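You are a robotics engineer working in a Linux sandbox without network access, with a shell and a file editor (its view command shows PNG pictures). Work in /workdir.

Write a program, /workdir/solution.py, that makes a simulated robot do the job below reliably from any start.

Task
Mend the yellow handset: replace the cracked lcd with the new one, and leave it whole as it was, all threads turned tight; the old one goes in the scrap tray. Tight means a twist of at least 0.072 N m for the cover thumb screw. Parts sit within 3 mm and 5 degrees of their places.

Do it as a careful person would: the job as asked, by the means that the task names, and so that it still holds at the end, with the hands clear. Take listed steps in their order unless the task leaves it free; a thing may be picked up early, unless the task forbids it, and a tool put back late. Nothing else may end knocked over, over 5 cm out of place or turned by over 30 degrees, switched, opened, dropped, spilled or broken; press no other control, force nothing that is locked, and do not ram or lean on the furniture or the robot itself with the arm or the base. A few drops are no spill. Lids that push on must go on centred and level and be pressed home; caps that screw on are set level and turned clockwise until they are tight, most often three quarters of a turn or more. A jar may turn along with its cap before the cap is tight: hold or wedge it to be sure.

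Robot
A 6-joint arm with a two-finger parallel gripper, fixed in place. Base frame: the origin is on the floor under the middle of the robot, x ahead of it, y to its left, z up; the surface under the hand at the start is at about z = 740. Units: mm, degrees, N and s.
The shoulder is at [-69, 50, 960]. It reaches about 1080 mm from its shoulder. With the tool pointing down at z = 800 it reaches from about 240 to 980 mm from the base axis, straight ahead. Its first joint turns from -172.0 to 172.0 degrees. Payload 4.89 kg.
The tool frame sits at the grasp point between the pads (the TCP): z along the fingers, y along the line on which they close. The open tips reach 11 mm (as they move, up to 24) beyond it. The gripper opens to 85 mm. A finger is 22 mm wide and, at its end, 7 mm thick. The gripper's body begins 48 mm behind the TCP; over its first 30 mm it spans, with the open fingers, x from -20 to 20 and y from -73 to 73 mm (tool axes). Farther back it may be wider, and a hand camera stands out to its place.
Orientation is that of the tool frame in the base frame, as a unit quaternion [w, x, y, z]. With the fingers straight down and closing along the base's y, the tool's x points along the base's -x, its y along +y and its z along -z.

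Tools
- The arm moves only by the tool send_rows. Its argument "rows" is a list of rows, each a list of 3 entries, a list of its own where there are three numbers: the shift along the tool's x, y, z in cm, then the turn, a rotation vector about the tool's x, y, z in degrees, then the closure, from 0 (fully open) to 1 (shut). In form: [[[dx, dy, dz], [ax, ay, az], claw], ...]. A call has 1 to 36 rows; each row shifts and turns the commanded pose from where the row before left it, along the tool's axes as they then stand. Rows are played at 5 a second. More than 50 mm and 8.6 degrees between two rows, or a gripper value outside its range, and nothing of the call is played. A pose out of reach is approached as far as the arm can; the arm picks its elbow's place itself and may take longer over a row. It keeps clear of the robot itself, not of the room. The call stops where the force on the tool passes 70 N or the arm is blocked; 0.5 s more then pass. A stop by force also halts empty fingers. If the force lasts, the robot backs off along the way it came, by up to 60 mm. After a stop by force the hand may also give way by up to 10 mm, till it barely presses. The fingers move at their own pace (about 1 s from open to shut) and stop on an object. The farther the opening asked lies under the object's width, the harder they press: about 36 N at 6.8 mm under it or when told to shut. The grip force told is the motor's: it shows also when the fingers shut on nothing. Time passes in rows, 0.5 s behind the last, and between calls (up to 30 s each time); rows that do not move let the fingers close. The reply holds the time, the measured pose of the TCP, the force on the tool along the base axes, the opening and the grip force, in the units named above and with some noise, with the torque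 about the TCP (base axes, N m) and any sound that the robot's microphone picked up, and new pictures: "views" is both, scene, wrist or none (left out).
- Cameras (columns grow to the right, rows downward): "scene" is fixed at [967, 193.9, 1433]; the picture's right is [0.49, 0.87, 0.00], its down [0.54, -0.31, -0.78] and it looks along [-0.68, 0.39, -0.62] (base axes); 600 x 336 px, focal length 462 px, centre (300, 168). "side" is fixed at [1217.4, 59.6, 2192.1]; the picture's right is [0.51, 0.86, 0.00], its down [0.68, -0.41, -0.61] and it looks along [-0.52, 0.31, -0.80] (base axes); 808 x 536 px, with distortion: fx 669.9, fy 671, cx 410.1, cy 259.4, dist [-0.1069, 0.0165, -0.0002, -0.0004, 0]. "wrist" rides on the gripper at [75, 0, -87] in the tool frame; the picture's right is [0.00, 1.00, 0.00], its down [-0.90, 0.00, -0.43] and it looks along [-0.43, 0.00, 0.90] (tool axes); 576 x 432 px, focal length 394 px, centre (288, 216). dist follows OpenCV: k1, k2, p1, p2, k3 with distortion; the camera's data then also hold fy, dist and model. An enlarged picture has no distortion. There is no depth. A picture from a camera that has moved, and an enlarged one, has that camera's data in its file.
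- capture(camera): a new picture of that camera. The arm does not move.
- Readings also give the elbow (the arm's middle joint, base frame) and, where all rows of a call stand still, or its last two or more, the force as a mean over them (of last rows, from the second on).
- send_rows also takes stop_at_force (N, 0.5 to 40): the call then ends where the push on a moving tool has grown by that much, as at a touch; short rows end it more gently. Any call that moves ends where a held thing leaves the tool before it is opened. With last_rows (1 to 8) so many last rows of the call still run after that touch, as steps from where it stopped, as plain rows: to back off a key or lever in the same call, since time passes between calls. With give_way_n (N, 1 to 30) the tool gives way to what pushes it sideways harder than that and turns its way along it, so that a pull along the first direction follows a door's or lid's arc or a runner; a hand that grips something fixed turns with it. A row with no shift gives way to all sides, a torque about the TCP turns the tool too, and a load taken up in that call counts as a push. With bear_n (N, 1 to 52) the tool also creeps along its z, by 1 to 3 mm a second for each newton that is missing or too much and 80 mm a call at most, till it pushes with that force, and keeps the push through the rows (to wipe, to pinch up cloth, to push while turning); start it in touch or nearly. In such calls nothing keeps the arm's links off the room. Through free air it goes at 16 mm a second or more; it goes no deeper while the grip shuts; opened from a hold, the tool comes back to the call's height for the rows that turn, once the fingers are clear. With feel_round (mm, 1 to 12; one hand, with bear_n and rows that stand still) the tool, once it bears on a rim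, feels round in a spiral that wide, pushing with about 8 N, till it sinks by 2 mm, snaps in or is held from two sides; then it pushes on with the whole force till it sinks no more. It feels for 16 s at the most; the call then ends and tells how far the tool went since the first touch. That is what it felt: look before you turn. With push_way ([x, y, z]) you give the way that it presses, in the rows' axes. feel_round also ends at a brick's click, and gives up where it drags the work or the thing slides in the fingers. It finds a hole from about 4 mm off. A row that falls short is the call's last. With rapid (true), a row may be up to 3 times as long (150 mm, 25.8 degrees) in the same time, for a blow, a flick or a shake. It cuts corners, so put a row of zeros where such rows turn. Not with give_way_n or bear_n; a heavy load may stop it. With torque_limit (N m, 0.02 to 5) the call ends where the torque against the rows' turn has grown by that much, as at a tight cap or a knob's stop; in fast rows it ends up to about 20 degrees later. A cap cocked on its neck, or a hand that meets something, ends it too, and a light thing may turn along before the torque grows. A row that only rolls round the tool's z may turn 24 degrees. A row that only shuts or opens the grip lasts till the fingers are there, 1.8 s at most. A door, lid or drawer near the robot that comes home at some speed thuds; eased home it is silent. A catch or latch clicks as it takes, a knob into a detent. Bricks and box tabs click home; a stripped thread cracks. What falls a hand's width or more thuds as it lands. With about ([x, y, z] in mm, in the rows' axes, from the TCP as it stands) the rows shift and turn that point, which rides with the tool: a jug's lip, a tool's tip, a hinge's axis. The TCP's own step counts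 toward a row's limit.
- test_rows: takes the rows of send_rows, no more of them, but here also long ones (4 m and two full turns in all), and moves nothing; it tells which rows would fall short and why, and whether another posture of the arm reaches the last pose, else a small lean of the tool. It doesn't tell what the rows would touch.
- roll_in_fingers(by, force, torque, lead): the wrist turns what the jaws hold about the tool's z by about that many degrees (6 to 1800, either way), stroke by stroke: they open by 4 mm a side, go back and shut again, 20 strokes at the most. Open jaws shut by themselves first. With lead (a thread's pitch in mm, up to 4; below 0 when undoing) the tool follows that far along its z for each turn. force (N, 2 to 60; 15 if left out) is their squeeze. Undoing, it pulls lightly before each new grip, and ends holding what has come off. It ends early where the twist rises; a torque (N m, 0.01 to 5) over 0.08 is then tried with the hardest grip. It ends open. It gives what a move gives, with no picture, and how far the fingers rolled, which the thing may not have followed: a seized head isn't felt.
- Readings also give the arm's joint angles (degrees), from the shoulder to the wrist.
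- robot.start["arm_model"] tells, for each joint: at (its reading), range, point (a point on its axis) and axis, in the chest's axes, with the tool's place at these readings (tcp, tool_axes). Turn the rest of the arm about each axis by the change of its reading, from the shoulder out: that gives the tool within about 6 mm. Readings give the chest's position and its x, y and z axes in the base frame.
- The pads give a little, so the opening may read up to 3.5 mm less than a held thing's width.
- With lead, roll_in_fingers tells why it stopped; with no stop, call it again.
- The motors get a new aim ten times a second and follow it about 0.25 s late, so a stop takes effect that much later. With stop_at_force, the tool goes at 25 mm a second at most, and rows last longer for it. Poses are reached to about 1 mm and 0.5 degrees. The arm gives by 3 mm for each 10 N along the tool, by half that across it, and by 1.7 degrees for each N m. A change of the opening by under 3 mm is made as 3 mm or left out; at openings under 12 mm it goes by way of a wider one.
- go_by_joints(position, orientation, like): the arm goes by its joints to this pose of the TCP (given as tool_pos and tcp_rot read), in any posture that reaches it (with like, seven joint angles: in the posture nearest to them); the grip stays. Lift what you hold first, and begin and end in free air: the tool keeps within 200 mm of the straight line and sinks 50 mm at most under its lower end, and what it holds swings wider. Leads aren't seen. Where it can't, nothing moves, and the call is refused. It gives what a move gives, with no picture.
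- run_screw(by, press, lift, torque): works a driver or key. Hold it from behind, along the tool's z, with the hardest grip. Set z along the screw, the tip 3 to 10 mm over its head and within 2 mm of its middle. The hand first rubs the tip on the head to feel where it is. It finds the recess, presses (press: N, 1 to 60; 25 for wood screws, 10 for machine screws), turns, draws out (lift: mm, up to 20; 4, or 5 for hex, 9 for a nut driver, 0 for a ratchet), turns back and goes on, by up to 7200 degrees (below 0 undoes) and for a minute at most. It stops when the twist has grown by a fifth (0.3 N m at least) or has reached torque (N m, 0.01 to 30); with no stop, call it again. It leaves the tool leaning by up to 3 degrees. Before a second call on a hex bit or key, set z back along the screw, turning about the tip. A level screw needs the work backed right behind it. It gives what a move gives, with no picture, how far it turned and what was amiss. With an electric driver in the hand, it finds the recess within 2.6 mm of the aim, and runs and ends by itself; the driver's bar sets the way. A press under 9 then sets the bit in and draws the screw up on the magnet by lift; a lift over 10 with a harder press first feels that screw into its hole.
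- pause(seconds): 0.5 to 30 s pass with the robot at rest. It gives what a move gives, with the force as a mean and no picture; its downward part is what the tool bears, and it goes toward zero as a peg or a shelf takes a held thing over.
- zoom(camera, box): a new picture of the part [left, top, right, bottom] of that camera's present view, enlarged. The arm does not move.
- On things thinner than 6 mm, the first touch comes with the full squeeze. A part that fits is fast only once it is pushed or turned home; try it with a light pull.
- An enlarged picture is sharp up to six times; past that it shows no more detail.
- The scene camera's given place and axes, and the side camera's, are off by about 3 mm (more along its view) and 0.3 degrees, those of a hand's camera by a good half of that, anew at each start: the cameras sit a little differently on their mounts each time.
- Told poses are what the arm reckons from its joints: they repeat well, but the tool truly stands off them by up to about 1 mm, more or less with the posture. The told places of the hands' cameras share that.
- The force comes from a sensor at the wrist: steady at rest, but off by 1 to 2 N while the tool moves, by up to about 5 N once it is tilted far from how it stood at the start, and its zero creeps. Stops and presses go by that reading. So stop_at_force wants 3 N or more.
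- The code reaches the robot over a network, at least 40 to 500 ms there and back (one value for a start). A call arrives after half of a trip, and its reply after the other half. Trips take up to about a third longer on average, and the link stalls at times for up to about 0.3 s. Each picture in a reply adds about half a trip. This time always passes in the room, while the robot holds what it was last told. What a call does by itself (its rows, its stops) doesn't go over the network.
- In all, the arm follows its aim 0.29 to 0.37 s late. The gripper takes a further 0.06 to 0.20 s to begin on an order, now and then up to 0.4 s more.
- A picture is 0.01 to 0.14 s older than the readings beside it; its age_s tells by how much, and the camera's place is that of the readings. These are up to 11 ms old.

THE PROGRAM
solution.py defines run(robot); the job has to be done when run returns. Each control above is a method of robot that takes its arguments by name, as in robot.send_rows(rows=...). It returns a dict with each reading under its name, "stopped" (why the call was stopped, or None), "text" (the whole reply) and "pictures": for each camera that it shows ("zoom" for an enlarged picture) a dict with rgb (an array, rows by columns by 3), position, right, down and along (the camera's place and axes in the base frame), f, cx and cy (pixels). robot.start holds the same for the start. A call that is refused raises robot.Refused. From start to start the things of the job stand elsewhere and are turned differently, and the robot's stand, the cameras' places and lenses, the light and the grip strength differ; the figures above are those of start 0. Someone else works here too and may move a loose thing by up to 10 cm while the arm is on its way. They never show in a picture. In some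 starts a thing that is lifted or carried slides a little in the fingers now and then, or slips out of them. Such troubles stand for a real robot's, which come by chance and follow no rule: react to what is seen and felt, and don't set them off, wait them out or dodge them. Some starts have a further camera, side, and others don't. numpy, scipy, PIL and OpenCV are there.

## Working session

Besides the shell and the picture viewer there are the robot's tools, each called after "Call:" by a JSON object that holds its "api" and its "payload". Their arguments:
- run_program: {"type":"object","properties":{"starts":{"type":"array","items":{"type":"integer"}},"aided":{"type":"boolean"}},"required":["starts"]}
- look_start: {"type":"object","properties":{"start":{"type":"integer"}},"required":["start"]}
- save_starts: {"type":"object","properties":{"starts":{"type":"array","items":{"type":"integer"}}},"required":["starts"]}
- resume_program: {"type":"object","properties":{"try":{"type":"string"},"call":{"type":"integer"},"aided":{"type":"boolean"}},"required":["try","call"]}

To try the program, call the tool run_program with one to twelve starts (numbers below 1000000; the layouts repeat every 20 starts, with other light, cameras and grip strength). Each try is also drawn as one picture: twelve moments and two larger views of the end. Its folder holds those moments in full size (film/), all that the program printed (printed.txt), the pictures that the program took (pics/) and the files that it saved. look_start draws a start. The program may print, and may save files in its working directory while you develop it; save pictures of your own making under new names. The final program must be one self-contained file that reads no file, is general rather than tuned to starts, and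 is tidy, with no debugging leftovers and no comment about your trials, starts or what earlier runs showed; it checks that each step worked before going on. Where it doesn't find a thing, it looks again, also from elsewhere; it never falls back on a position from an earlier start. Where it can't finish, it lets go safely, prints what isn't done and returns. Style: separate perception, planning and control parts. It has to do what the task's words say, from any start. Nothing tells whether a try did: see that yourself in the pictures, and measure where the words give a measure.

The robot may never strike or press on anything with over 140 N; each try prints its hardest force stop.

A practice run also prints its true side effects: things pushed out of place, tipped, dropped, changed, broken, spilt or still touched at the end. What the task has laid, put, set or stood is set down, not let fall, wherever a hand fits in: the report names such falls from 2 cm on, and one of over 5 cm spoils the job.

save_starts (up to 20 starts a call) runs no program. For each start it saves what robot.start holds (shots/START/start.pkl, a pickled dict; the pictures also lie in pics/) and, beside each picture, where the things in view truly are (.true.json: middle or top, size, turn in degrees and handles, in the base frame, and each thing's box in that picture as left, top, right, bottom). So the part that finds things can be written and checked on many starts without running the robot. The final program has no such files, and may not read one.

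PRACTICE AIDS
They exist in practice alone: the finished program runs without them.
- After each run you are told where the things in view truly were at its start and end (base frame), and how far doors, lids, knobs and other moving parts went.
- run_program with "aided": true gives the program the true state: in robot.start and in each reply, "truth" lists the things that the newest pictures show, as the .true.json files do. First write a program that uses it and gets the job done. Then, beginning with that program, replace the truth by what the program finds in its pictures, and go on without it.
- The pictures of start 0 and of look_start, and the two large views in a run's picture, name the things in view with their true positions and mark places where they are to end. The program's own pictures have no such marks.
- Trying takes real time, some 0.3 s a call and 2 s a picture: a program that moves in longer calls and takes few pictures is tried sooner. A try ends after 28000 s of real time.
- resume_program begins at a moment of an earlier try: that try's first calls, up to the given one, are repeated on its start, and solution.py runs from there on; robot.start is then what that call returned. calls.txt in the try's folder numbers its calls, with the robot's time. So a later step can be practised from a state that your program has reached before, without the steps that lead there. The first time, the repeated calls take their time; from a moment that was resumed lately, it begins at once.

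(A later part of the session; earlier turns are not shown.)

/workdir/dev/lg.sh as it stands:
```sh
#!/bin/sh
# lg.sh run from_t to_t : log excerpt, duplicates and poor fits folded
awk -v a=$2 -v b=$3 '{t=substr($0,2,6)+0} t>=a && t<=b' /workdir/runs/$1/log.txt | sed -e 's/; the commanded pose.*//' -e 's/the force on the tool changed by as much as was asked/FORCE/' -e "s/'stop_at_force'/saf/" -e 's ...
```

```bash
cd /workdir; sh dev/lg.sh 021_start0 400 745 0.7 | cut -c1-175 | grep -v "view v\|fit short\|fit scrap\|fit screw"
```

```text
[ 400.4 c180] p=[413.1 555.3 810.6] e=[ 0.9 0.7 -0.2] 0.2 r28 {saf: 4.5} j6=45.6 F=[-0.2, 0.5, -0.4] Tz=0.0 gap=40.1 ff=28.6 
[ 400.4 c180] > check_load
[ 400.4 c181] < held [ 0.82 -0.18 22.56] y0.08 t-0.0,0.0
[ 400.4 c181] > plan_scrap_place [ 0.82 -0.18 22.56] y0.08 t-0.0,0.0 0.25983839449047896
[ 400.4 c181] < plan_scrap_place [589.73 668.91 744.21] y0.05 t0.0,0.0 
[ 400.4 c181] > set_down [589.73 668.91 744.21] y0.05 t0.0,0.0
[ 404.1 c182] p=[590.4 670.4 794.3] e=[-0.1 1.3 0.5] 0.2 r13 j6=42.4 F=[0.3, 0.8, 0.4] Tz=0.01 gap=40.1 ff=28.0 
[ 404.1 c182] > check_load
[ 404.1 c183] fit old LCD ['v038'] [589.87 670.64 771.43] y0.15 t0.1,-0.3 sup 1.00 seen 0.45
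[ 404.1 c183] fit old LCD ['v038'] [588.82 670.63 772.41] y0.18 t0.1,-1.0 sup 1.00 seen 0.47
[ 404.1 c183] < held [ 0.61 -0.11 22.56] y0.22 t-0.0,-0.0
[ 405.2 c184] p=[590.3 670.4 794.1] e=[-0. 1.4 0.3] 0.1 r1 j6=42.4 F=[0.1, 0.8, 0.2] Tz=0.01 gap=40.1 ff=28.6 
[ 409.1 c185] p=[590.1 670.3 767.2] e=[-0.2 1.3 5.3] 0.1 r18 {saf: 3.5} j6=42.4 F=[0.3, 0.4, 0.7] Tz=0.02 gap=40.1 ff=28.0 stopped in row 17: FORCE
[ 409.1 c185] > let_go
[ 410.4 c186] p=[590.1 670.3 767.2] e=[-0.2 1.3 0. ] 0.1 r1 j6=42.4 F=[0.1, 0.1, 0.2] Tz=0.03 gap=50.7 ff=0.1 
[ 411.9 c187] p=[590.2 670.1 797.3] e=[-0.1 1.1 0.1] 0.1 r4 j6=42.4 F=[0.1, -0.1, 0.0] Tz=0.0 gap=50.7 ff=0.1 
[ 411.9 c187] < set_down True 
[ 411.9 c187] === STATE c187 step 8
[ 411.9 c187] > put_in new LCD
[ 411.9 c187] > locate new LCD
[ 414.4 c188] p=[472.3 404.8 861.6] e=[-0.7 0.8 -0.5] -0.1 r9 j6=52.4 F=[-0.1, 0.5, 0.1] Tz=0.01 gap=84.7 ff=0.0 
[ 415.9 c190] p=[502.4 479.7 862. ] e=[ 0.6 1.1 -0.1] 0.0 r4 j6=56.7 F=[-0.3, 0.0, 0.1] Tz=0.02 gap=84.7 ff=0.1 
[ 415.9 c191] fit new LCD ['v039', 'v040'] [497.91 437.14 752.47] y158.92 t0.8,0.2 sup 0.97 seen 0.71
[ 415.9 c191] < locate [497.91 437.14 752.47] y158.92 t0.8,0.2 truth [498.0, 438.0, 754.0] y159.0 t0
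[ 415.9 c191] > plan_grip new LCD [497.91 437.14 752.47] y158.92 t0.8,0.2 0.1247954843452607
[ 415.9 c191] < plan_grip Grip([ 0. 0. 23.44] y180.00 t0.0,-0.0 w40 o51) truth [498.0, 438.0, 754.0] y159.0 t0
[ 415.9 c191] > pick new LCD Grip([ 0. 0. 23.44] y180.00 t0.0,-0.0 w40 o51)
[ 418.8 c192] p=[497.8 438.7 805.1] e=[-0.2 0.8 -0.8] -0.0 r4 j6=53.9 F=[-0.2, 0.4, 0.6] Tz=0.01 gap=50.7 ff=0.0 
[ 418.8 c192] > confirm new LCD
[ 418.8 c193] fit new LCD ['v041'] [498.03 437.22 752.47] y158.85 t0.8,0.2 sup 1.00 seen 0.87
[ 418.8 c193] < confirm [498.03 437.22 752.47] y158.85 t0.8,0.2 truth [498.0, 438.0, 754.0] y159.0 t0
[ 420.2 c194] p=[498.1 439. 789.2] e=[-0. 1.2 -0.7] 0.1 r3 j6=54.0 F=[0.2, 0.6, 0.3] Tz=0.02 gap=50.7 ff=0.1 
[ 422.7 c195] p=[498.4 438.9 775.4] e=[ 0.3 1.3 -0.5] 0.1 r9 {saf: 4} j6=53.9 F=[0.2, 0.1, 0.4] Tz=0.02 gap=50.7 ff=0.0 
[ 424.8 c196] p=[498.4 438.9 775.4] e=[ 0.3 1.3 -0.5] 0.1 r1 j6=53.9 F=[0.0, 0.0, -0.2] Tz=0.02 gap=40.1 ff=28.0 
[ 424.8 c196] > lift_clear
[ 427.7 c197] p=[498.3 438.9 783.8] e=[ 0.2 1.3 -1.5] 0.1 r11 {saf: 4.5} j6=53.9 F=[0.4, 0.3, -0.2] Tz=-0.01 gap=40.1 ff=28.1 
[ 427.7 c197] > check_load
[ 427.7 c198] fit new LCD ['v042'] [498.04 438.56 760.46] y158.30 t0.5,0.2 sup 1.00 seen 0.62
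[ 427.7 c198] fit new LCD ['v042'] [497.75 438.71 760.89] y158.56 t0.5,-0.2 sup 1.00 seen 0.62
[ 427.7 c198] < held [ 0.89 -0.14 22.96] y-179.40 t0.0,-0.0
[ 427.7 c198] > insert [412.39 554.25 761.03] y0.12 t0.0,0.0
[ 434.2 c199] p=[411.2 554.7 809.4] e=[-0.3 0.6 -1.6] -0.2 r28 j6=-134.7 F=[-0.3, 0.0, -0.1] Tz=0.02 gap=40.1 ff=28.0 
[ 434.2 c199] > check_load
[ 434.2 c200] fit new LCD ['v043'] [410.86 552.89 786.24] y0.06 t-0.2,-0.2 sup 0.81 seen 0.62
[ 434.2 c200] fit new LCD ['v043'] [411.01 552.89 786.42] y0.03 t-0.2,-0.4 sup 0.81 seen 0.62
[ 434.2 c200] < held [ 0.86 -0.14 22.96] y-179.46 t0.0,-0.0
[ 435.2 c201] p=[411.2 554.6 809.4] e=[-0.3 0.5 -1.6] -0.2 r1 j6=-134.7 F=[-0.2, -0.4, 0.1] Tz=0.02 gap=40.1 ff=28.4 
[ 435.2 c201] > feel_in 783.9949471872105
[ 441.1 c202] p=[411.5 554.6 787.2] e=[-0. 0.5 5.2] -0.2 r31 {saf: 4} j6=-134.7 F=[0.6, 0.6, 0.8] Tz=0.03 gap=40.1 ff=28.2 stopped in row 27: FORCE
[ 447.2 c203] p=[411.3 555.7 784.7] e=[-0.2 1.6 -2.5] -0.2 r4 {'feel_round': 3.0, 'bear_n': 7} j6=-134.8 F=[1.6, 0.5, 0.7] Tz=-0.02 gap=40.1 ff=28.3 the tool went since the fi
[ 447.2 c203] < feel_in True 
[ 447.2 c203] > let_go
[ 448.4 c204] p=[411.3 555.7 784.6] e=[ 0. 0. -0.1] 0.0 r1 j6=-134.8 F=[0.0, 0.4, 0.4] Tz=-0.01 gap=50.7 ff=0.1 
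[ 449.9 c205] p=[411.1 555.5 814.5] e=[ 0. 0.3 -0.2] 0.0 r4 j6=-134.8 F=[-0.3, 0.7, -0.3] Tz=0.0 gap=51.1 ff=0.1 
[ 449.9 c205] > locate new LCD
[ 455.4 c206] p=[400.5 515.7 871.2] e=[-0.3 -0.5 -0.6] -0.0 r24 j6=44.2 F=[0.0, 0.0, 0.2] Tz=-0.01 gap=84.7 ff=0.1 
[ 457.0 c208] p=[400.2 596.2 871.7] e=[-0.7 0. -0.1] -0.0 r4 j6=49.1 F=[0.1, -0.1, 0.4] Tz=0.02 gap=85.1 ff=0.0 
[ 457.0 c209] fit new LCD ['v044', 'v045'] [411.42 553.76 762.03] y0.25 t-0.4,-0.6 sup 0.98 seen 0.71
[ 457.0 c209] fit new LCD ['v044', 'v045'] [411.96 553.75 761.04] y0.60 t0.0,-0.0 sup 0.97 seen 0.71
[ 457.0 c209] < locate [411.96 553.75 761.04] y0.60 t0.0,-0.0 truth [412.0, 554.0, 764.0] y0.0 t0
[ 457.0 c209] === STATE c209 step 9
[ 457.0 c209] > put_in main board
[ 457.0 c209] > locate main board
[ 460.6 c210] p=[148.8 389.2 847.9] e=[-0.4 -0.4 -0.1] -0.1 r10 j6=57.7 F=[0.1, 0.5, -0.1] Tz=0.03 gap=85.1 ff=0.0 
[ 462.1 c212] p=[149.1 469.4 847.5] e=[-0.1 -0.2 -0.5] -0.1 r4 j6=63.1 F=[0.7, 0.1, 0.5] Tz=0.0 gap=85.1 ff=0.1 
[ 462.1 c213] fit main board ['v046', 'v047'] [160.98 429.6 739.65] y0.06 t0.9,0.1 sup 0.89 seen 0.83
[ 462.1 c213] fit main board ['v046', 'v047'] [160.91 429.65 740.03] y0.06 t0.0,0.0 sup 0.85 seen 0.83
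[ 462.1 c213] < locate [160.91 429.65 740.03] y0.06 t0.0,0.0 truth [161.0, 430.0, 742.0] y0.0 t0
[ 462.1 c213] > plan_grip main board [160.91 429.65 740.03] y0.06 t0.0,0.0 0.1247954843452607
[ 462.1 c213] < plan_grip Grip([ 0. 0. 22.57] y-0.00 t0.0,-0.0 w46 o57) truth [161.0, 430.0, 742.0] y0.0 t0
[ 462.1 c213] > pick main board Grip([ 0. 0. 22.57] y-0.00 t0.0,-0.0 w46 o57)
[ 465.1 c214] p=[161.1 429.3 792.3] e=[ 0.2 -0.4 -0.3] -0.2 r4 j6=59.2 F=[0.0, 0.2, 0.2] Tz=0.01 gap=57.2 ff=0.0 
[ 465.1 c214] > confirm main board
[ 465.1 c215] fit main board ['v048'] [160.72 429.76 740.02] y-0.01 t0.0,0.0 sup 0.87 seen 0.86
[ 465.1 c215] < confirm [160.72 429.76 740.02] y-0.01 t0.0,0.0 truth [161.0, 430.0, 742.0] y0.0 t0
[ 466.5 c216] p=[161. 429.7 776.3] e=[ 0.3 -0.1 -0.3] -0.1 r3 j6=59.2 F=[0.3, -0.1, 0.4] Tz=0.02 gap=56.8 ff=0.0 
[ 469.1 c217] p=[160.9 429.3 762.3] e=[ 0.2 -0.5 -0.3] -0.1 r10 {saf: 4} j6=59.2 F=[0.1, 0.9, 0.4] Tz=0.02 gap=56.8 ff=0.0 
[ 471.1 c218] p=[160.9 429.3 762.4] e=[ 0.2 -0.5 -0.2] -0.1 r1 j6=59.2 F=[0.1, 0.9, 0.4] Tz=0.02 gap=46.0 ff=31.3 
[ 471.1 c218] > lift_clear
[ 476.3 c219] p=[161.1 429.7 784. ] e=[ 0.4 -0.1 -0.3] -0.1 r23 {saf: 4.5} j6=59.2 F=[0.5, 0.1, -0.1] Tz=-0.01 gap=46.0 ff=31.4 
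[ 476.3 c219] > check_load
[ 476.3 c220] fit main board ['v049'] [161.27 429.37 761.62] y-0.03 t0.1,0.1 sup 0.88 seen 0.81
[ 476.3 c220] fit main board ['v049'] [161.26 429.38 761.54] y-0.03 t0.1,-0.0 sup 0.87 seen 0.81
[ 476.3 c220] < held [-0.21 -0.19 22.28] y-0.03 t-0.0,-0.0
[ 476.3 c220] > insert [389.89 554.2 766.03] y0.12 t0.0,0.0
[ 480.6 c221] p=[389.6 554.2 809.2] e=[-0.1 -0.2 -1.1] -0.2 r17 j6=47.4 F=[-0.1, 0.2, 0.2] Tz=0.01 gap=46.0 ff=30.8 
[ 480.6 c221] > check_load
[ 480.6 c222] fit main board ['v050'] [390.04 554.32 787.03] y0.02 t0.1,0.1 sup 0.86 seen 0.81
[ 480.6 c222] fit main board ['v050'] [389.99 554.32 787.22] y0.01 t0.1,0.2 sup 0.86 seen 0.81
[ 480.6 c222] < held [-0.16 -0.22 22.28] y-0.08 t0.0,-0.0
[ 481.6 c223] p=[389.5 554.2 809.3] e=[-0.2 -0.2 -1. ] -0.2 r1 j6=47.4 F=[0.0, 0.2, 0.0] Tz=0.0 gap=46.0 ff=31.5 
[ 481.6 c223] > feel_in 788.3160745150223
[ 487.1 c224] p=[389.5 554.4 788.3] e=[-0.2 -0. 2. ] -0.2 r26 {saf: 4} j6=47.4 F=[0.4, 0.6, 0.7] Tz=0.02 gap=46.0 ff=31.0 stopped in row 25: FORCE
[ 487.1 c224] < feel_in True 
[ 487.1 c224] > let_go
[ 488.2 c225] p=[389.5 554.4 788.3] e=[-0.2 -0. 0. ] -0.2 r1 j6=47.4 F=[0.3, 0.4, 0.3] Tz=0.01 gap=56.8 ff=0.0 
[ 489.5 c226] p=[389.6 554.3 818.4] e=[-0.1 -0.1 0.1] -0.2 r3 j6=47.4 F=[-0.2, -0.3, 0.0] Tz=0.01 gap=56.8 ff=0.2 
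[ 489.5 c226] > locate main board
[ 491.0 c227] p=[378.7 513.9 874. ] e=[ 0.5 -0.3 -0. ] -0.1 r4 j6=45.5 F=[0.2, 0.4, 0.5] Tz=0.0 gap=84.7 ff=0.2 
[ 492.5 c229] p=[378.5 594.3 873.8] e=[ 0.2 0.1 -0.2] -0.1 r4 j6=50.5 F=[0.3, -0.2, -0.1] Tz=0.02 gap=84.7 ff=0.1 
[ 492.5 c230] fit main board ['v051', 'v052'] [389.85 554.31 766.72] y-0.01 t-0.1,0.1 sup 0.88 seen 0.83
[ 492.5 c230] fit main board ['v051', 'v052'] [390.03 554.25 766.05] y-0.01 t0.0,-0.0 sup 0.86 seen 0.83
[ 492.5 c230] < locate [390.03 554.25 766.05] y-0.01 t0.0,-0.0 truth [390.0, 555.0, 768.0] y0.0 t0
[ 492.5 c230] === STATE c230 step 10
[ 492.5 c230] > put_in chassis
[ 492.5 c230] > locate chassis
[ 495.7 c231] p=[614.5 502.6 862.7] e=[ 0.8 0.3 -0.3] -0.1 r8 j6=32.0 F=[-0.2, 0.2, 0.2] Tz=0.02 gap=84.7 ff=0.0 
[ 497.3 c233] p=[614.2 582.9 862.5] e=[ 0.5 0.6 -0.5] -0.1 r4 j6=37.0 F=[-0.3, -0.2, 0.3] Tz=0.0 gap=84.7 ff=0.1 
[ 497.3 c234] fit chassis ['v053', 'v054'] [625.14 542.42 740.54] y0.04 t1.3,0.2 sup 0.95 seen 0.47
[ 497.3 c234] fit chassis ['v053', 'v054'] [625.42 542.24 740.04] y0.07 t0.0,0.0 sup 0.98 seen 0.47
[ 497.3 c234] < locate [625.42 542.24 740.04] y0.07 t0.0,0.0 truth [626.0, 543.0, 747.0] y0.0 t0
[ 497.3 c234] > plan_grip chassis [625.42 542.24 740.04] y0.07 t0.0,0.0 0.1247954843452607
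[ 497.3 c234] < plan_grip Grip([ 0. 0. 23.02] y-0.00 t0.0,-0.0 w56 o67) truth [626.0, 543.0, 747.0] y0.0 t0
[ 497.3 c234] > pick chassis Grip([ 0. 0. 23.02] y-0.00 t0.0,-0.0 w56 o67)
[ 500.2 c235] p=[626.3 542.7 792.7] e=[ 0.9 0.5 -0.4] -0.2 r4 j6=34.1 F=[0.8, 0.1, 0.6] Tz=0.0 gap=66.9 ff=0.1 
[ 500.2 c235] > confirm chassis
[ 500.2 c236] fit chassis ['v055'] [625.46 542.35 740.05] y0.11 t0.0,-0.0 sup 0.94 seen 0.80
[ 500.2 c236] < confirm [625.46 542.35 740.05] y0.11 t0.0,-0.0 truth [626.0, 543.0, 747.0] y0.0 t0
[ 501.4 c237] p=[625.7 543.2 776.8] e=[ 0.2 0.8 -0.3] -0.2 r2 j6=34.1 F=[0.6, -0.1, 0.3] Tz=0.02 gap=66.9 ff=0.1 
[ 503.9 c238] p=[625.9 543.1 762.8] e=[ 0.4 0.7 -0.3] -0.2 r9 {saf: 4} j6=34.1 F=[-0.1, 0.6, 0.7] Tz=0.02 gap=66.9 ff=0.1 
[ 506.0 c239] p=[625.9 543.1 763.1] e=[0.5 0.7 0. ] 0.2 r1 j6=33.6 F=[-0.4, 0.6, 0.9] Tz=0.03 gap=56.0 ff=31.8 
[ 506.0 c239] > lift_clear
[ 513.1 c240] p=[625.4 543. 793.9] e=[-0. 0.6 0.1] 0.2 r32 {saf: 4.5} j6=33.6 F=[0.2, 0.4, -0.6] Tz=0.0 gap=56.0 ff=31.4 
[ 513.1 c240] > check_load
[ 513.1 c241] fit chassis ['v056'] [624.82 542.98 771.1 ] y0.75 t0.1,0.0 sup 0.98 seen 0.60
[ 513.1 c241] fit chassis ['v056'] [624.49 542.96 771.32] y0.76 t0.1,0.4 sup 1.00 seen 0.60
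[ 513.1 c241] < held [ 1.23 -0.05 22.52] y-0.27 t0.0,0.4
[ 513.1 c241] > insert [389.89 554.2 761.03] y0.12 t0.0,0.0
[ 516.8 c242] p=[391.6 554.8 811.1] e=[0.6 0.6 0.5] 0.1 r14 j6=47.3 F=[0.7, 0.4, 0.0] Tz=0.01 gap=56.0 ff=31.7 
[ 516.8 c242] > check_load
[ 516.8 c243] fit chassis ['v057'] [390.45 554.94 788.43] y0.30 t-0.2,0.3 sup 0.95 seen 0.60
[ 516.8 c243] fit chassis ['v057'] [390.46 554.94 788.37] y0.31 t-0.2,0.4 sup 0.95 seen 0.60
[ 516.8 c243] < held [ 1.22 -0.03 22.52] y-0.31 t0.0,0.4
[ 517.8 c244] p=[391.8 554.7 811.1] e=[0.8 0.5 0.5] 0.2 r1 j6=47.3 F=[0.4, 0.5, 0.0] Tz=0.01 gap=56.0 ff=31.6 
[ 517.8 c244] > feel_in 783.5633765840703
[ 522.7 c245] p=[391.1 554.9 793.4] e=[ 0.1 0.7 11.8] 0.2 r31 {saf: 4} j6=47.3 F=[-0.2, 0.7, 0.7] Tz=0.0 gap=56.0 ff=31.6 stopped in row 22: FORCE
[ 541.4 c246] p=[393.4 554.1 782.1] e=[ 2.5 -0.1 -11.3] 2.1 r4 {'feel_round': 3.0, 'bear_n': 7} j6=45.3 F=[1.0, 1.3, 6.2] Tz=-1.59 gap=56.4 ff=32.0 the tool went since the fir
[ 541.4 c246] < feel_in True 
[ 541.4 c246] > let_go
[ 542.9 c247] p=[392.3 553.6 779.6] e=[-1.1 -0.5 -2.5] 3.0 r1 j6=42.4 F=[0.1, 0.1, 0.5] Tz=0.01 gap=67.3 ff=0.1 
[ 544.4 c248] p=[392.3 553.5 809.5] e=[-0.8 -0.5 -2.6] 3.0 r4 j6=42.4 F=[0.4, -0.2, -0.1] Tz=0.01 gap=67.3 ff=0.0 
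[ 545.2 c249] p=[392.7 554.4 812.6] e=[-0.3 0.4 0.5] 0.1 r1 j6=45.2 F=[-0.2, 0.1, 0.3] Tz=-0.02 gap=67.3 ff=0.0 
[ 545.2 c249] > locate chassis
[ 546.7 c250] p=[382.8 513.7 882.8] e=[0.3 0.1 0.2] -0.2 r4 j6=43.1 F=[-0.3, -0.5, 0.5] Tz=-0.01 gap=85.1 ff=0.1 
[ 548.3 c252] p=[379.6 593.4 883. ] e=[ 0.2 -0.2 0.4] -0.2 r4 j6=48.1 F=[0.4, 0.3, 0.2] Tz=0.01 gap=85.1 ff=0.1 
[ 548.3 c253] fit chassis ['v058', 'v059'] [389.86 554.18 760.96] y0.57 t-0.4,-0.2 sup 0.87 seen 0.47
[ 548.3 c253] fit chassis ['v058', 'v059'] [389.81 554.22 761.03] y0.55 t-0.0,-0.0 sup 0.88 seen 0.47
[ 548.3 c253] < locate [389.81 554.22 761.03] y0.55 t-0.0,-0.0 truth [390.0, 555.0, 768.0] y0.0 t0
[ 548.3 c253] === STATE c253 step 11
[ 548.3 c253] > put_in back cover
[ 548.3 c253] > locate back cover
[ 553.0 c254] p=[366.4 407.2 855.8] e=[-0.2 0.1 0.8] 0.1 r7 j6=37.8 F=[0.1, 0.6, 0.1] Tz=0.01 gap=85.1 ff=0.1 
[ 554.5 c256] p=[366.2 487.5 855.5] e=[-0.3 0.4 0.5] 0.1 r4 j6=44.4 F=[0.0, -0.6, 0.5] Tz=-0.01 gap=85.1 ff=0.0 
[ 554.5 c257] fit back cover ['v060', 'v061'] [378.09 447.16 740.71] y0.10 t0.2,-0.1 sup 1.00 seen 0.73
[ 554.5 c257] fit back cover ['v060', 'v061'] [378.33 447.12 740.07] y0.17 t0.0,-0.0 sup 1.00 seen 0.73
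[ 554.5 c257] < locate [378.33 447.12 740.07] y0.17 t0.0,-0.0 truth [378.0, 448.0, 745.0] y0.0 t0
[ 554.5 c257] > plan_grip back cover [378.33 447.12 740.07] y0.17 t0.0,-0.0 0.1247954843452607
[ 554.5 c257] < plan_grip Grip([ 0. 0. 22.02] y-0.00 t0.0,-0.0 w56 o67) truth [378.0, 448.0, 745.0] y0.0 t0
[ 554.5 c257] > pick back cover Grip([ 0. 0. 22.02] y-0.00 t0.0,-0.0 w56 o67)
[ 557.5 c258] p=[378. 446.6 792.9] e=[-0.3 -0.5 0.8] -0.1 r4 j6=40.4 F=[-0.4, 0.0, 0.8] Tz=0.01 gap=67.3 ff=0.1 
[ 557.5 c258] > confirm back cover
[ 557.5 c259] fit back cover ['v062'] [378.16 447.06 740.08] y0.09 t0.0,-0.0 sup 0.93 seen 0.93
[ 557.5 c259] < confirm [378.16 447.06 740.08] y0.09 t0.0,-0.0 truth [378.0, 448.0, 745.0] y0.0 t0
[ 558.7 c260] p=[378. 446.9 776.2] e=[-0.2 -0.2 0.1] 0.0 r2 j6=40.4 F=[0.1, -0.1, 0.7] Tz=0.0 gap=67.3 ff=0.0 
[ 561.4 c261] p=[378.2 446.8 761.8] e=[ 0. -0.3 -0.3] 0.0 r10 {saf: 4} j6=40.4 F=[0.1, 0.4, 1.0] Tz=0.02 gap=67.3 ff=0.0 
[ 563.3 c262] p=[378.2 446.8 762. ] e=[ 0. -0.3 -0.1] 0.0 r1 j6=40.4 F=[0.3, 0.6, 1.1] Tz=0.01 gap=56.0 ff=31.1 
[ 563.3 c262] > lift_clear
[ 571.2 c263] p=[377.8 446.6 803.7] e=[-0.4 -0.5 0.8] 0.0 r36 {saf: 4.5} j6=40.4 F=[0.3, 0.5, -0.3] Tz=-0.02 gap=56.0 ff=31.1 
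[ 573.3 c264] p=[378.4 447. 810.8] e=[ 0.2 -0.1 1. ] 0.0 r7 {saf: 4.5} j6=40.4 F=[0.1, 0.0, 0.1] Tz=0.02 gap=56.0 ff=31.0 
[ 573.3 c264] > check_load
[ 573.3 c265] fit back cover ['v063'] [378.32 447.18 788.84] y0.19 t-0.2,0.2 sup 0.99 seen 0.72
[ 573.3 c265] fit back cover ['v063'] [378.14 447.18 789.32] y0.20 t-0.2,-0.0 sup 1.00 seen 0.72
[ 573.3 c265] < held [-0.09 -0.13 21.7 ] y-0.04 t-0.0,-0.0
[ 573.3 c265] > insert [389.89 554.2 773.03] y0.12 t0.0,0.0
[ 575.8 c266] p=[389.3 554.7 810.3] e=[-0.5 0.4 0.6] 0.0 r8 j6=47.2 F=[0.0, 0.2, 0.1] Tz=0.02 gap=56.0 ff=31.0 
[ 575.8 c266] > check_load
[ 575.8 c267] fit back cover ['v064'] [389.58 554.72 788.33] y0.19 t-0.1,0.2 sup 0.98 seen 0.72
[ 575.8 c267] fit back cover ['v064'] [389.38 554.7 788.82] y0.17 t-0.1,-0.0 sup 1.00 seen 0.72
[ 575.8 c267] < held [-0.09 -0.14 21.69] y-0.03 t-0.0,-0.0
[ 576.9 c268] p=[389.4 554.6 810.4] e=[-0.4 0.3 0.7] 0.0 r1 j6=47.2 F=[-0.1, 0.0, 0.2] Tz=0.01 gap=56.0 ff=30.7 
[ 576.9 c268] > feel_in 794.7215795030888
[ 581.5 c269] p=[389.6 554.8 794.8] e=[-0.2 0.5 2.1] 0.0 r19 {saf: 4} j6=47.2 F=[0.1, 0.6, 0.5] Tz=0.01 gap=56.0 ff=31.3 stopped in row 19: FORCE
[ 581.5 c269] < feel_in True 
[ 581.5 c269] > let_go
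[ 582.8 c270] p=[389.7 554.8 794.8] e=[-0.1 0.5 0. ] 0.0 r1 j6=47.2 F=[-0.2, 0.5, 0.6] Tz=-0.01 gap=66.9 ff=0.0 
[ 584.0 c271] p=[389.2 554.4 825.3] e=[-0.6 0.1 0.5] 0.0 r3 j6=47.2 F=[0.7, 0.0, 0.2] Tz=0.0 gap=66.9 ff=0.0 
[ 584.0 c271] > locate back cover
[ 585.9 c272] p=[378.5 514.5 888.2] e=[ 0.2 -0.1 0.1] -0.0 r4 j6=45.4 F=[0.5, 0.2, -0.1] Tz=0.0 gap=84.7 ff=0.0 
[ 587.5 c274] p=[378.3 595. 887.7] e=[ 0.2 0.4 -0.4] -0.0 r4 j6=50.3 F=[-0.1, -0.2, 0.8] Tz=0.02 gap=84.7 ff=0.1 
[ 587.5 c275] fit back cover ['v065', 'v066'] [389.79 554.59 772.83] y0.24 t0.3,-0.3 sup 1.00 seen 0.73
[ 587.5 c275] fit back cover ['v065', 'v066'] [389.68 554.55 773.03] y0.22 t0.0,-0.0 sup 1.00 seen 0.73
[ 587.5 c275] < locate [389.68 554.55 773.03] y0.22 t0.0,-0.0 truth [390.0, 555.0, 778.0] y0.0 t0
[ 587.5 c275] === STATE c275 step 12
[ 587.5 c275] > put_in_screw thumb screw
[ 587.5 c275] > locate screw stand
[ 589.8 c276] p=[378.8 626.2 856.6] e=[-0.4 -0.3 -0.4] -0.0 r3 j6=51.9 F=[-0.2, 0.3, 0.1] Tz=0.02 gap=84.7 ff=0.1 
[ 591.4 c278] p=[379.1 706.3 856.7] e=[ 0.1 -0.2 -0.3] -0.0 r4 j6=55.6 F=[0.6, -0.1, -0.2] Tz=-0.01 gap=84.7 ff=0.1 
[ 591.4 c279] < locate [392.29 665.94 740.04] y-3.32 t0.0,0.0 truth [393.0, 667.0, 746.0] y-3.0 t0
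[ 596.0 c280] p=[375.5 666.5 807.9] e=[ 0.2 -0.5 -0.2] -0.1 r15 j6=-49.8 F=[-0.3, 0.6, 0.3] Tz=0.03 gap=26.4 ff=0.1 
[ 597.3 c281] p=[375.6 666.9 791.4] e=[ 0.3 -0.1 -0.7] -0.1 r3 j6=-49.8 F=[0.2, 0.3, 0.9] Tz=0.01 gap=26.4 ff=0.1 
[ 600.0 c282] p=[375.4 667.1 777.1] e=[ 0.1 0.1 -1. ] -0.1 r10 {saf: 4} j6=-49.7 F=[-0.3, -0.2, 0.5] Tz=0.04 gap=26.4 ff=0.0 
[ 602.1 c283] p=[375.3 667.2 777.2] e=[-0. 0.2 -0.9] -0.1 r1 j6=-49.7 F=[-0.2, -0.5, 0.9] Tz=0.02 gap=15.2 ff=27.9 
[ 603.2 c284] p=[375.3 667.2 777.2] e=[-0. 0.2 -0.9] -0.1 r1 j6=-49.7 F=[-0.1, -0.3, 0.8] Tz=0.02 gap=25.6 ff=0.0 
[ 604.6 c285] p=[376. 666.7 776.9] e=[ 0.7 -0.2 -1.2] -0.1 r4 {'rapid': np.True_} j6=-140.4 F=[0.1, -0.1, 0.5] Tz=0.0 gap=25.6 ff=0.0 
[ 605.9 c286] p=[376. 666.7 777.1] e=[ 0.7 -0.2 -1. ] -0.1 r1 j6=-140.4 F=[0.3, 0.3, 0.8] Tz=0.0 gap=14.8 ff=22.0 
[ 605.9 c286] > lift_clear
[ 611.0 c287] p=[375.5 666.6 798. ] e=[ 0.2 -0.3 -0.4] -0.1 r22 {saf: 4.5} j6=-140.4 F=[0.5, 0.3, 0.3] Tz=0.0 gap=14.8 ff=22.0 
[ 611.0 c287] > insert [333.89 554.08 780.03] y-143.79 t0.0,0.0
[ 613.7 c288] p=[334.2 554.1 822.2] e=[0.5 0.1 0.1] -0.1 r10 j6=-165.1 F=[0.4, 0.3, 0.3] Tz=0.0 gap=14.8 ff=22.3 
[ 613.7 c288] > check_load
[ 613.7 c288] < held [ 0.14 0. 32.06] y-0.00 t0.0,0.0
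[ 614.6 c289] p=[334. 554. 822.1] e=[ 0.3 -0. 0. ] -0.1 r1 j6=-165.1 F=[0.2, 0.4, 0.2] Tz=0.01 gap=14.8 ff=21.9 
[ 614.6 c289] > feel_in 812.0906230588903
[ 617.6 c290] p=[333.8 554. 815.3] e=[ 0.1 -0. 5.2] -0.1 r14 {saf: 4} j6=-165.1 F=[0.4, 0.3, 0.6] Tz=0.01 gap=14.8 ff=22.1 stopped in row 12: FORCE
[ 629.2 c291] p=[334.9 557. 811.3] e=[ 1.1 3. -4. ] -0.6 r4 {'feel_round': 3.0, 'bear_n': 7} j6=-164.4 F=[0.8, -0.4, 1.7] Tz=0.01 gap=14.8 ff=22.6 the tool went since the firs
[ 629.2 c291] < feel_in True 
[ 632.9 c292] p=[333.8 556.5 810.8] e=[-1.1 -0.5 0.1] -0.1 r15 {'rapid': np.True_, 'torque_limit': 0.07} j6=164.9 F=[-2.3, -1.8, -1.4] Tz=0.03 gap=14.8 ff=22.3 
[ 634.2 c293] p=[334. 557.5 811.6] e=[-0.9 0.5 0.9] -0.1 r1 j6=165.2 F=[0.3, -0.1, 0.3] Tz=0.0 gap=26.0 ff=0.0 
[ 637.8 c294] p=[334.9 556.9 811.3] e=[ 0.1 -0.1 0.6] 0.2 r15 {'rapid': np.True_} j6=-165.5 F=[-0.5, 0.3, 0.6] Tz=-0.01 gap=26.0 ff=0.0 
[ 639.1 c295] p=[334.8 557. 811.3] e=[-0. -0. 0.6] -0.3 r1 j6=-165.0 F=[-0.8, 0.7, 0.6] Tz=-0.02 gap=14.8 ff=21.6 
[ 644.0 c296] p=[333.9 557. 810.8] e=[-1. 0. 0.8] -0.1 r15 {'rapid': np.True_, 'torque_limit': 0.07} j6=164.8 F=[-2.8, -1.1, 0.7] Tz=0.03 gap=14.8 ff=35.8 
[ 645.3 c297] p=[334.7 557.3 810.9] e=[-0.2 0.3 0.9] -0.1 r1 j6=165.0 F=[0.0, -0.3, 0.2] Tz=0.0 gap=26.4 ff=0.1 
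[ 649.0 c298] p=[334.5 557.3 811.1] e=[-0.3 0.3 1.1] -0.2 r15 {'rapid': np.True_} j6=-165.2 F=[0.5, -0.1, 0.3] Tz=0.01 gap=26.4 ff=0.1 
[ 650.4 c299] p=[334.9 556.8 811.2] e=[ 0.1 -0.2 1.2] -0.2 r1 j6=-165.1 F=[1.1, -1.3, 0.5] Tz=0.02 gap=14.8 ff=23.7 
[ 654.1 c300] p=[333.7 556.6 810.6] e=[-1.2 -0.5 1.2] -0.3 r15 {'rapid': np.True_, 'torque_limit': 0.07} j6=165.2 F=[-2.4, -2.4, 1.7] Tz=0.0 gap=14.8 ff=23.8 
[ 655.4 c301] p=[335.2 557. 810.7] e=[0.3 0. 1.3] 0.1 r1 j6=164.9 F=[-0.1, -0.1, 0.5] Tz=0.01 gap=26.0 ff=0.1 
[ 659.1 c302] p=[334.4 557.1 811. ] e=[-0.4 0.1 1.6] -0.2 r15 {'rapid': np.True_} j6=-164.8 F=[0.2, 0.3, -0.1] Tz=0.02 gap=26.0 ff=0.1 
[ 660.4 c303] p=[334.6 556.8 811. ] e=[-0.2 -0.2 1.6] -0.2 r1 j6=-164.8 F=[0.7, -1.0, 0.0] Tz=0.0 gap=14.8 ff=21.2 
[ 664.0 c304] p=[333.8 556.7 810.3] e=[-1.1 -0.4 1.6] -0.4 r15 {'rapid': np.True_, 'torque_limit': 0.07} j6=165.1 F=[-2.6, -1.5, -0.1] Tz=0.04 gap=14.8 ff=21.8 
[ 665.1 c305] p=[334.6 557.2 811.4] e=[-0.3 0.2 2.7] -0.3 r1 j6=165.0 F=[0.1, 0.3, 0.0] Tz=0.01 gap=26.0 ff=0.1 
[ 668.8 c306] p=[334.7 556.7 811.2] e=[-0.1 -0.3 2.5] 0.0 r15 {'rapid': np.True_} j6=-165.2 F=[0.0, 0.4, 0.5] Tz=0.02 gap=26.0 ff=0.0 
[ 670.1 c307] p=[334.7 556.8 811.3] e=[-0.1 -0.2 2.6] -0.4 r1 j6=-164.7 F=[0.0, 0.8, 0.5] Tz=0.03 gap=14.8 ff=21.9 
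[ 673.8 c308] p=[333.7 556.6 810.9] e=[-1.2 -0.4 2.8] -0.2 r15 {'rapid': np.True_, 'torque_limit': 0.07} j6=164.7 F=[-2.2, -1.3, 1.1] Tz=0.0 gap=14.8 ff=36.0 
[ 675.0 c309] p=[334.5 557.1 811. ] e=[-0.4 0.1 2.9] -0.2 r1 j6=164.7 F=[0.5, 0.1, 0.5] Tz=0.01 gap=26.4 ff=0.1 
[ 678.9 c310] p=[334.7 556.9 811.2] e=[-0.1 -0.1 3.1] -0.1 r15 {'rapid': np.True_} j6=-165.2 F=[0.2, 0.6, -0.1] Tz=0.01 gap=26.4 ff=0.1 
[ 680.2 c311] p=[334.7 556.8 811.3] e=[-0.1 -0.2 3.2] -0.1 r1 j6=-165.2 F=[0.6, -0.1, 0.1] Tz=0.02 gap=14.8 ff=24.1 
[ 683.9 c312] p=[333.9 556.7 810.6] e=[-1. -0.4 3.1] -0.5 r15 {'rapid': np.True_, 'torque_limit': 0.07} j6=165.4 F=[-3.1, -1.1, -0.1] Tz=0.0 gap=14.8 ff=24.4 
[ 684.9 c313] p=[334.8 557.2 811.3] e=[-0.1 0.1 3.8] -0.5 r1 j6=165.4 F=[0.2, 0.2, -0.3] Tz=0.01 gap=26.0 ff=0.1 
[ 688.6 c314] p=[334.6 557. 811.5] e=[-0.2 -0. 4.1] 0.1 r15 {'rapid': np.True_} j6=-165.6 F=[-0.4, 0.1, 0.3] Tz=0.02 gap=26.0 ff=0.0 
[ 690.5 c315] p=[334.6 557. 811.5] e=[-0.2 -0. 4.1] -0.3 r1 j6=-165.1 F=[-0.3, 0.1, 0.4] Tz=0.01 gap=14.8 ff=36.1 
[ 693.6 c316] p=[332.6 554.9 811.1] e=[-2.3 -2.1 3.7] 86.3 r15 {'rapid': np.True_, 'torque_limit': 0.07} j6=78.5 F=[-0.9, 0.2, 0.3] Tz=-0.07 gap=14.8 ff=35.9 stopped in row 13
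[ 693.6 c316] > tighten thumb screw
[ 694.9 c317] p=[332.5 554.8 811.1] e=[-2.4 -2.2 3.7] 1.4 r1 j6=77.0 F=[0.7, 0.4, -0.1] Tz=0.0 gap=25.6 ff=0.0 
[ 697.2 c318] p=[333.1 555.3 811. ] e=[-1.7 -1.7 3.5] 1.5 r8 {'rapid': np.True_} j6=-100.1 F=[0.5, 0.7, 0.3] Tz=0.01 gap=25.6 ff=0.1 
[ 698.2 c319] pause0 {'seconds': 0.5} j6=-99.9 F=[0.7, 0.6, 0.4] Tz=0.0 gap=25.6 ff=0.0 
[ 699.3 c320] pause0 {'seconds': 0.5} j6=-99.9 F=[0.6, 0.5, 0.5] Tz=0.01 gap=25.6 ff=0.0 
[ 700.3 c321] pause0 {'seconds': 0.5} j6=-99.9 F=[0.6, 0.7, 0.5] Tz=0.01 gap=25.6 ff=0.0 
[ 701.6 c322] p=[333.9 556.9 811.3] e=[-0.9 -0.1 3.8] 1.7 r1 j6=-100.4 F=[2.4, 4.4, 0.2] Tz=-0.05 gap=14.8 ff=23.0 
[ 702.5 c323] p=[334. 557. 811.3] e=[-0.9 -0. 3.8] 2.0 r1 j6=-92.6 F=[2.4, 6.4, -0.1] Tz=0.08 gap=14.8 ff=21.9 
[ 703.4 c324] p=[334.1 557.1 811.3] e=[-0.8 0.1 3.9] 1.7 r1 j6=-84.3 F=[3.0, 5.2, 0.9] Tz=0.08 gap=14.8 ff=22.6 
[ 704.2 c325] p=[334.4 557. 811.4] e=[-0.5 -0. 4. ] 1.9 r1 j6=-76.5 F=[2.8, 5.2, 0.6] Tz=0.06 gap=14.8 ff=22.2 
[ 705.1 c326] p=[334.2 557.1 811.5] e=[-0.7 0.1 4.1] 1.7 r1 j6=-68.4 F=[5.0, 4.8, 0.3] Tz=0.07 gap=14.8 ff=23.1 
[ 706.2 c327] p=[334.4 556.9 811.6] e=[-0.4 -0.1 4.2] 1.7 r1 j6=-60.4 F=[5.8, 5.7, 0.1] Tz=0.05 gap=14.8 ff=22.2 
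[ 707.1 c328] p=[334.7 556.8 811.6] e=[-0.2 -0.3 4.2] 1.8 r1 j6=-52.4 F=[4.9, 3.5, 0.9] Tz=0.08 gap=14.8 ff=21.9 
[ 708.0 c329] p=[335.2 556.2 811.6] e=[ 0.3 -0.8 4.2] 1.8 r1 j6=-44.4 F=[4.9, 2.7, 0.3] Tz=0.05 gap=14.8 ff=22.7 
[ 708.8 c330] p=[335.2 556.1 811.6] e=[ 0.3 -1. 4.2] 1.7 r1 j6=-36.2 F=[7.7, 2.3, -0.1] Tz=0.08 gap=14.8 ff=22.7 
[ 709.7 c331] p=[335.4 555.6 811.5] e=[ 0.5 -1.4 4.1] 2.0 r1 j6=-28.6 F=[7.3, 0.7, 1.4] Tz=0.05 gap=14.8 ff=21.9 
[ 710.6 c332] p=[335.5 555.5 811.6] e=[ 0.6 -1.6 4.2] 1.6 r1 j6=-20.3 F=[5.9, 0.1, 1.5] Tz=0.06 gap=14.8 ff=22.4 
[ 711.5 c333] p=[335.3 555.2 811.5] e=[ 0.4 -1.8 4.1] 1.7 r1 j6=-12.2 F=[6.7, 0.0, 0.3] Tz=0.08 gap=14.8 ff=23.4 
[ 712.6 c334] p=[334.8 554.8 811.3] e=[-0.1 -2.2 3.9] 1.5 r1 j6=-4.1 F=[5.8, -0.1, 0.0] Tz=-0.01 gap=14.8 ff=22.5 
[ 713.4 c335] p=[334.8 554.7 811.3] e=[-0.1 -2.4 3.9] 1.8 r1 j6=3.5 F=[4.8, -2.0, 0.2] Tz=0.08 gap=14.8 ff=22.2 
[ 714.3 c336] p=[334.5 554.4 811.3] e=[-0.4 -2.6 3.9] 1.7 r1 j6=11.7 F=[4.6, -1.8, 0.1] Tz=0.03 gap=14.8 ff=22.2 
[ 715.2 c337] p=[334.2 554.2 811.3] e=[-0.7 -2.9 3.9] 1.8 r1 j6=19.5 F=[4.4, -3.2, 0.5] Tz=0.07 gap=14.8 ff=22.8 
[ 716.1 c338] p=[334.2 554.3 811.3] e=[-0.6 -2.7 3.9] 1.7 r1 j6=27.6 F=[4.3, -2.6, 0.1] Tz=-0.01 gap=14.8 ff=22.5 
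[ 717.0 c339] p=[333.8 554.2 811.2] e=[-1.1 -2.8 3.8] 1.7 r1 j6=35.7 F=[2.9, -4.8, 0.9] Tz=0.06 gap=14.8 ff=23.2 
[ 718.0 c340] p=[333.6 554.2 811. ] e=[-1.2 -2.8 3.6] 1.6 r1 j6=43.8 F=[0.9, -3.2, 0.9] Tz=0.07 gap=14.8 ff=22.6 
[ 718.8 c341] p=[333.6 554.4 811. ] e=[-1.3 -2.6 3.6] 1.7 r1 j6=51.7 F=[1.4, -2.9, 0.9] Tz=0.07 gap=14.8 ff=22.7 
[ 719.7 c342] p=[333.2 554.5 811. ] e=[-1.6 -2.5 3.6] 1.7 r1 j6=59.7 F=[0.8, -3.6, 1.1] Tz=0.07 gap=14.8 ff=23.0 
[ 720.6 c343] p=[332.8 554.7 810.9] e=[-2.1 -2.3 3.5] 1.7 r1 j6=67.7 F=[0.1, -3.4, 1.1] Tz=0.06 gap=14.8 ff=22.6 
[ 721.5 c344] p=[332.9 555. 811.3] e=[-2. -2. 3.9] 2.1 r1 j6=75.3 F=[-0.3, -2.1, 0.6] Tz=0.07 gap=14.8 ff=22.5 
[ 722.4 c345] p=[333. 555. 811.2] e=[-1.9 -2.1 3.8] 1.7 r1 j6=83.8 F=[-1.3, -3.4, 0.7] Tz=0.03 gap=14.8 ff=22.1 
[ 723.2 c346] p=[332.9 555.2 811.2] e=[-2. -1.9 3.8] 1.7 r1 j6=91.6 F=[-0.8, -3.3, 1.2] Tz=0.09 gap=14.8 ff=22.4 
[ 724.1 c347] p=[332.9 555.5 811.1] e=[-2. -1.6 3.7] 1.8 r1 j6=99.6 F=[-1.2, -2.8, 0.9] Tz=0.04 gap=14.8 ff=22.6 
[ 724.1 c347] ## While putting in a thumb screw: the screw does not get tight.
[ 724.1 c347] === STATE c347 step 12
[ 724.1 c347] > make_safe
[ 724.1 c347] > let_go
[ 725.4 c348] p=[332.9 555.4 811.2] e=[-2. -1.7 3.7] 1.8 r1 j6=99.6 F=[0.2, 0.5, 0.2] Tz=0.01 gap=25.6 ff=0.0 
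[ 726.7 c349] p=[333.2 555.8 840.8] e=[-1.5 -1.1 3.3] 1.8 r3 j6=99.6 F=[-0.1, 0.1, 0.1] Tz=-0.02 gap=25.6 ff=0.1 
[ 727.5 c350] p=[335. 557.2 838. ] e=[0.3 0.3 0.5] -0.5 r1 j6=101.7 F=[0.2, 0.5, -0.1] Tz=0.01 gap=25.6 ff=0.1 
[ 727.5 c350] > put_in_screw thumb screw
[ 727.5 c350] > locate screw stand
[ 730.9 c351] p=[380.9 626. 857. ] e=[-0.1 0.1 -0. ] -0.2 r9 j6=52.0 F=[0.2, 0.2, 0.4] Tz=-0.01 gap=85.1 ff=0.1 
[ 732.4 c353] p=[381.4 705.7 857. ] e=[ 0.6 -0.2 -0. ] -0.2 r4 j6=55.7 F=[0.2, 0.2, 0.6] Tz=0.0 gap=85.1 ff=0.1 
[ 732.4 c354] < locate [391.92 664.41 740.04] y-1.72 t0.0,0.0 truth [392.0, 665.0, 746.0] y-2.0 t0
[ 737.3 c355] p=[375. 665.4 807.6] e=[ 0.1 0.5 -0.5] -0.1 r15 j6=-50.0 F=[0.5, 0.0, 0.1] Tz=0.0 gap=26.4 ff=0.0 
[ 738.6 c356] p=[375.1 665.2 791.6] e=[ 0.2 0.3 -0.5] -0.1 r3 j6=-49.9 F=[0.2, 0.6, 0.8] Tz=-0.01 gap=26.4 ff=0.1 
[ 741.3 c357] p=[374.9 665.4 777.6] e=[-0. 0.5 -0.5] -0.1 r10 {saf: 4} j6=-49.9 F=[0.7, 0.2, 0.4] Tz=0.01 gap=26.4 ff=0.1 
[ 742.5 c358] p=[375.9 665. 777.4] e=[ 1. 0.1 -0.7] -0.1 r1 j6=-50.0 F=[0.6, 0.4, 0.2] Tz=0.01 gap=8.7 ff=0.0 
[ 742.5 c358] ## While putting in a thumb screw: the fingers did not get hold of the thumb screw.
[ 742.5 c358] === STATE c358 step 12
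[ 742.5 c358] > make_safe
[ 742.5 c358] > let_go
[ 743.6 c359] p=[375.8 665. 777.4] e=[ 0.9 0.1 -0.7] -0.1 r1 j6=-50.0 F=[0.5, 0.3, 0.1] Tz=0.0 gap=19.6 ff=0.1 
```

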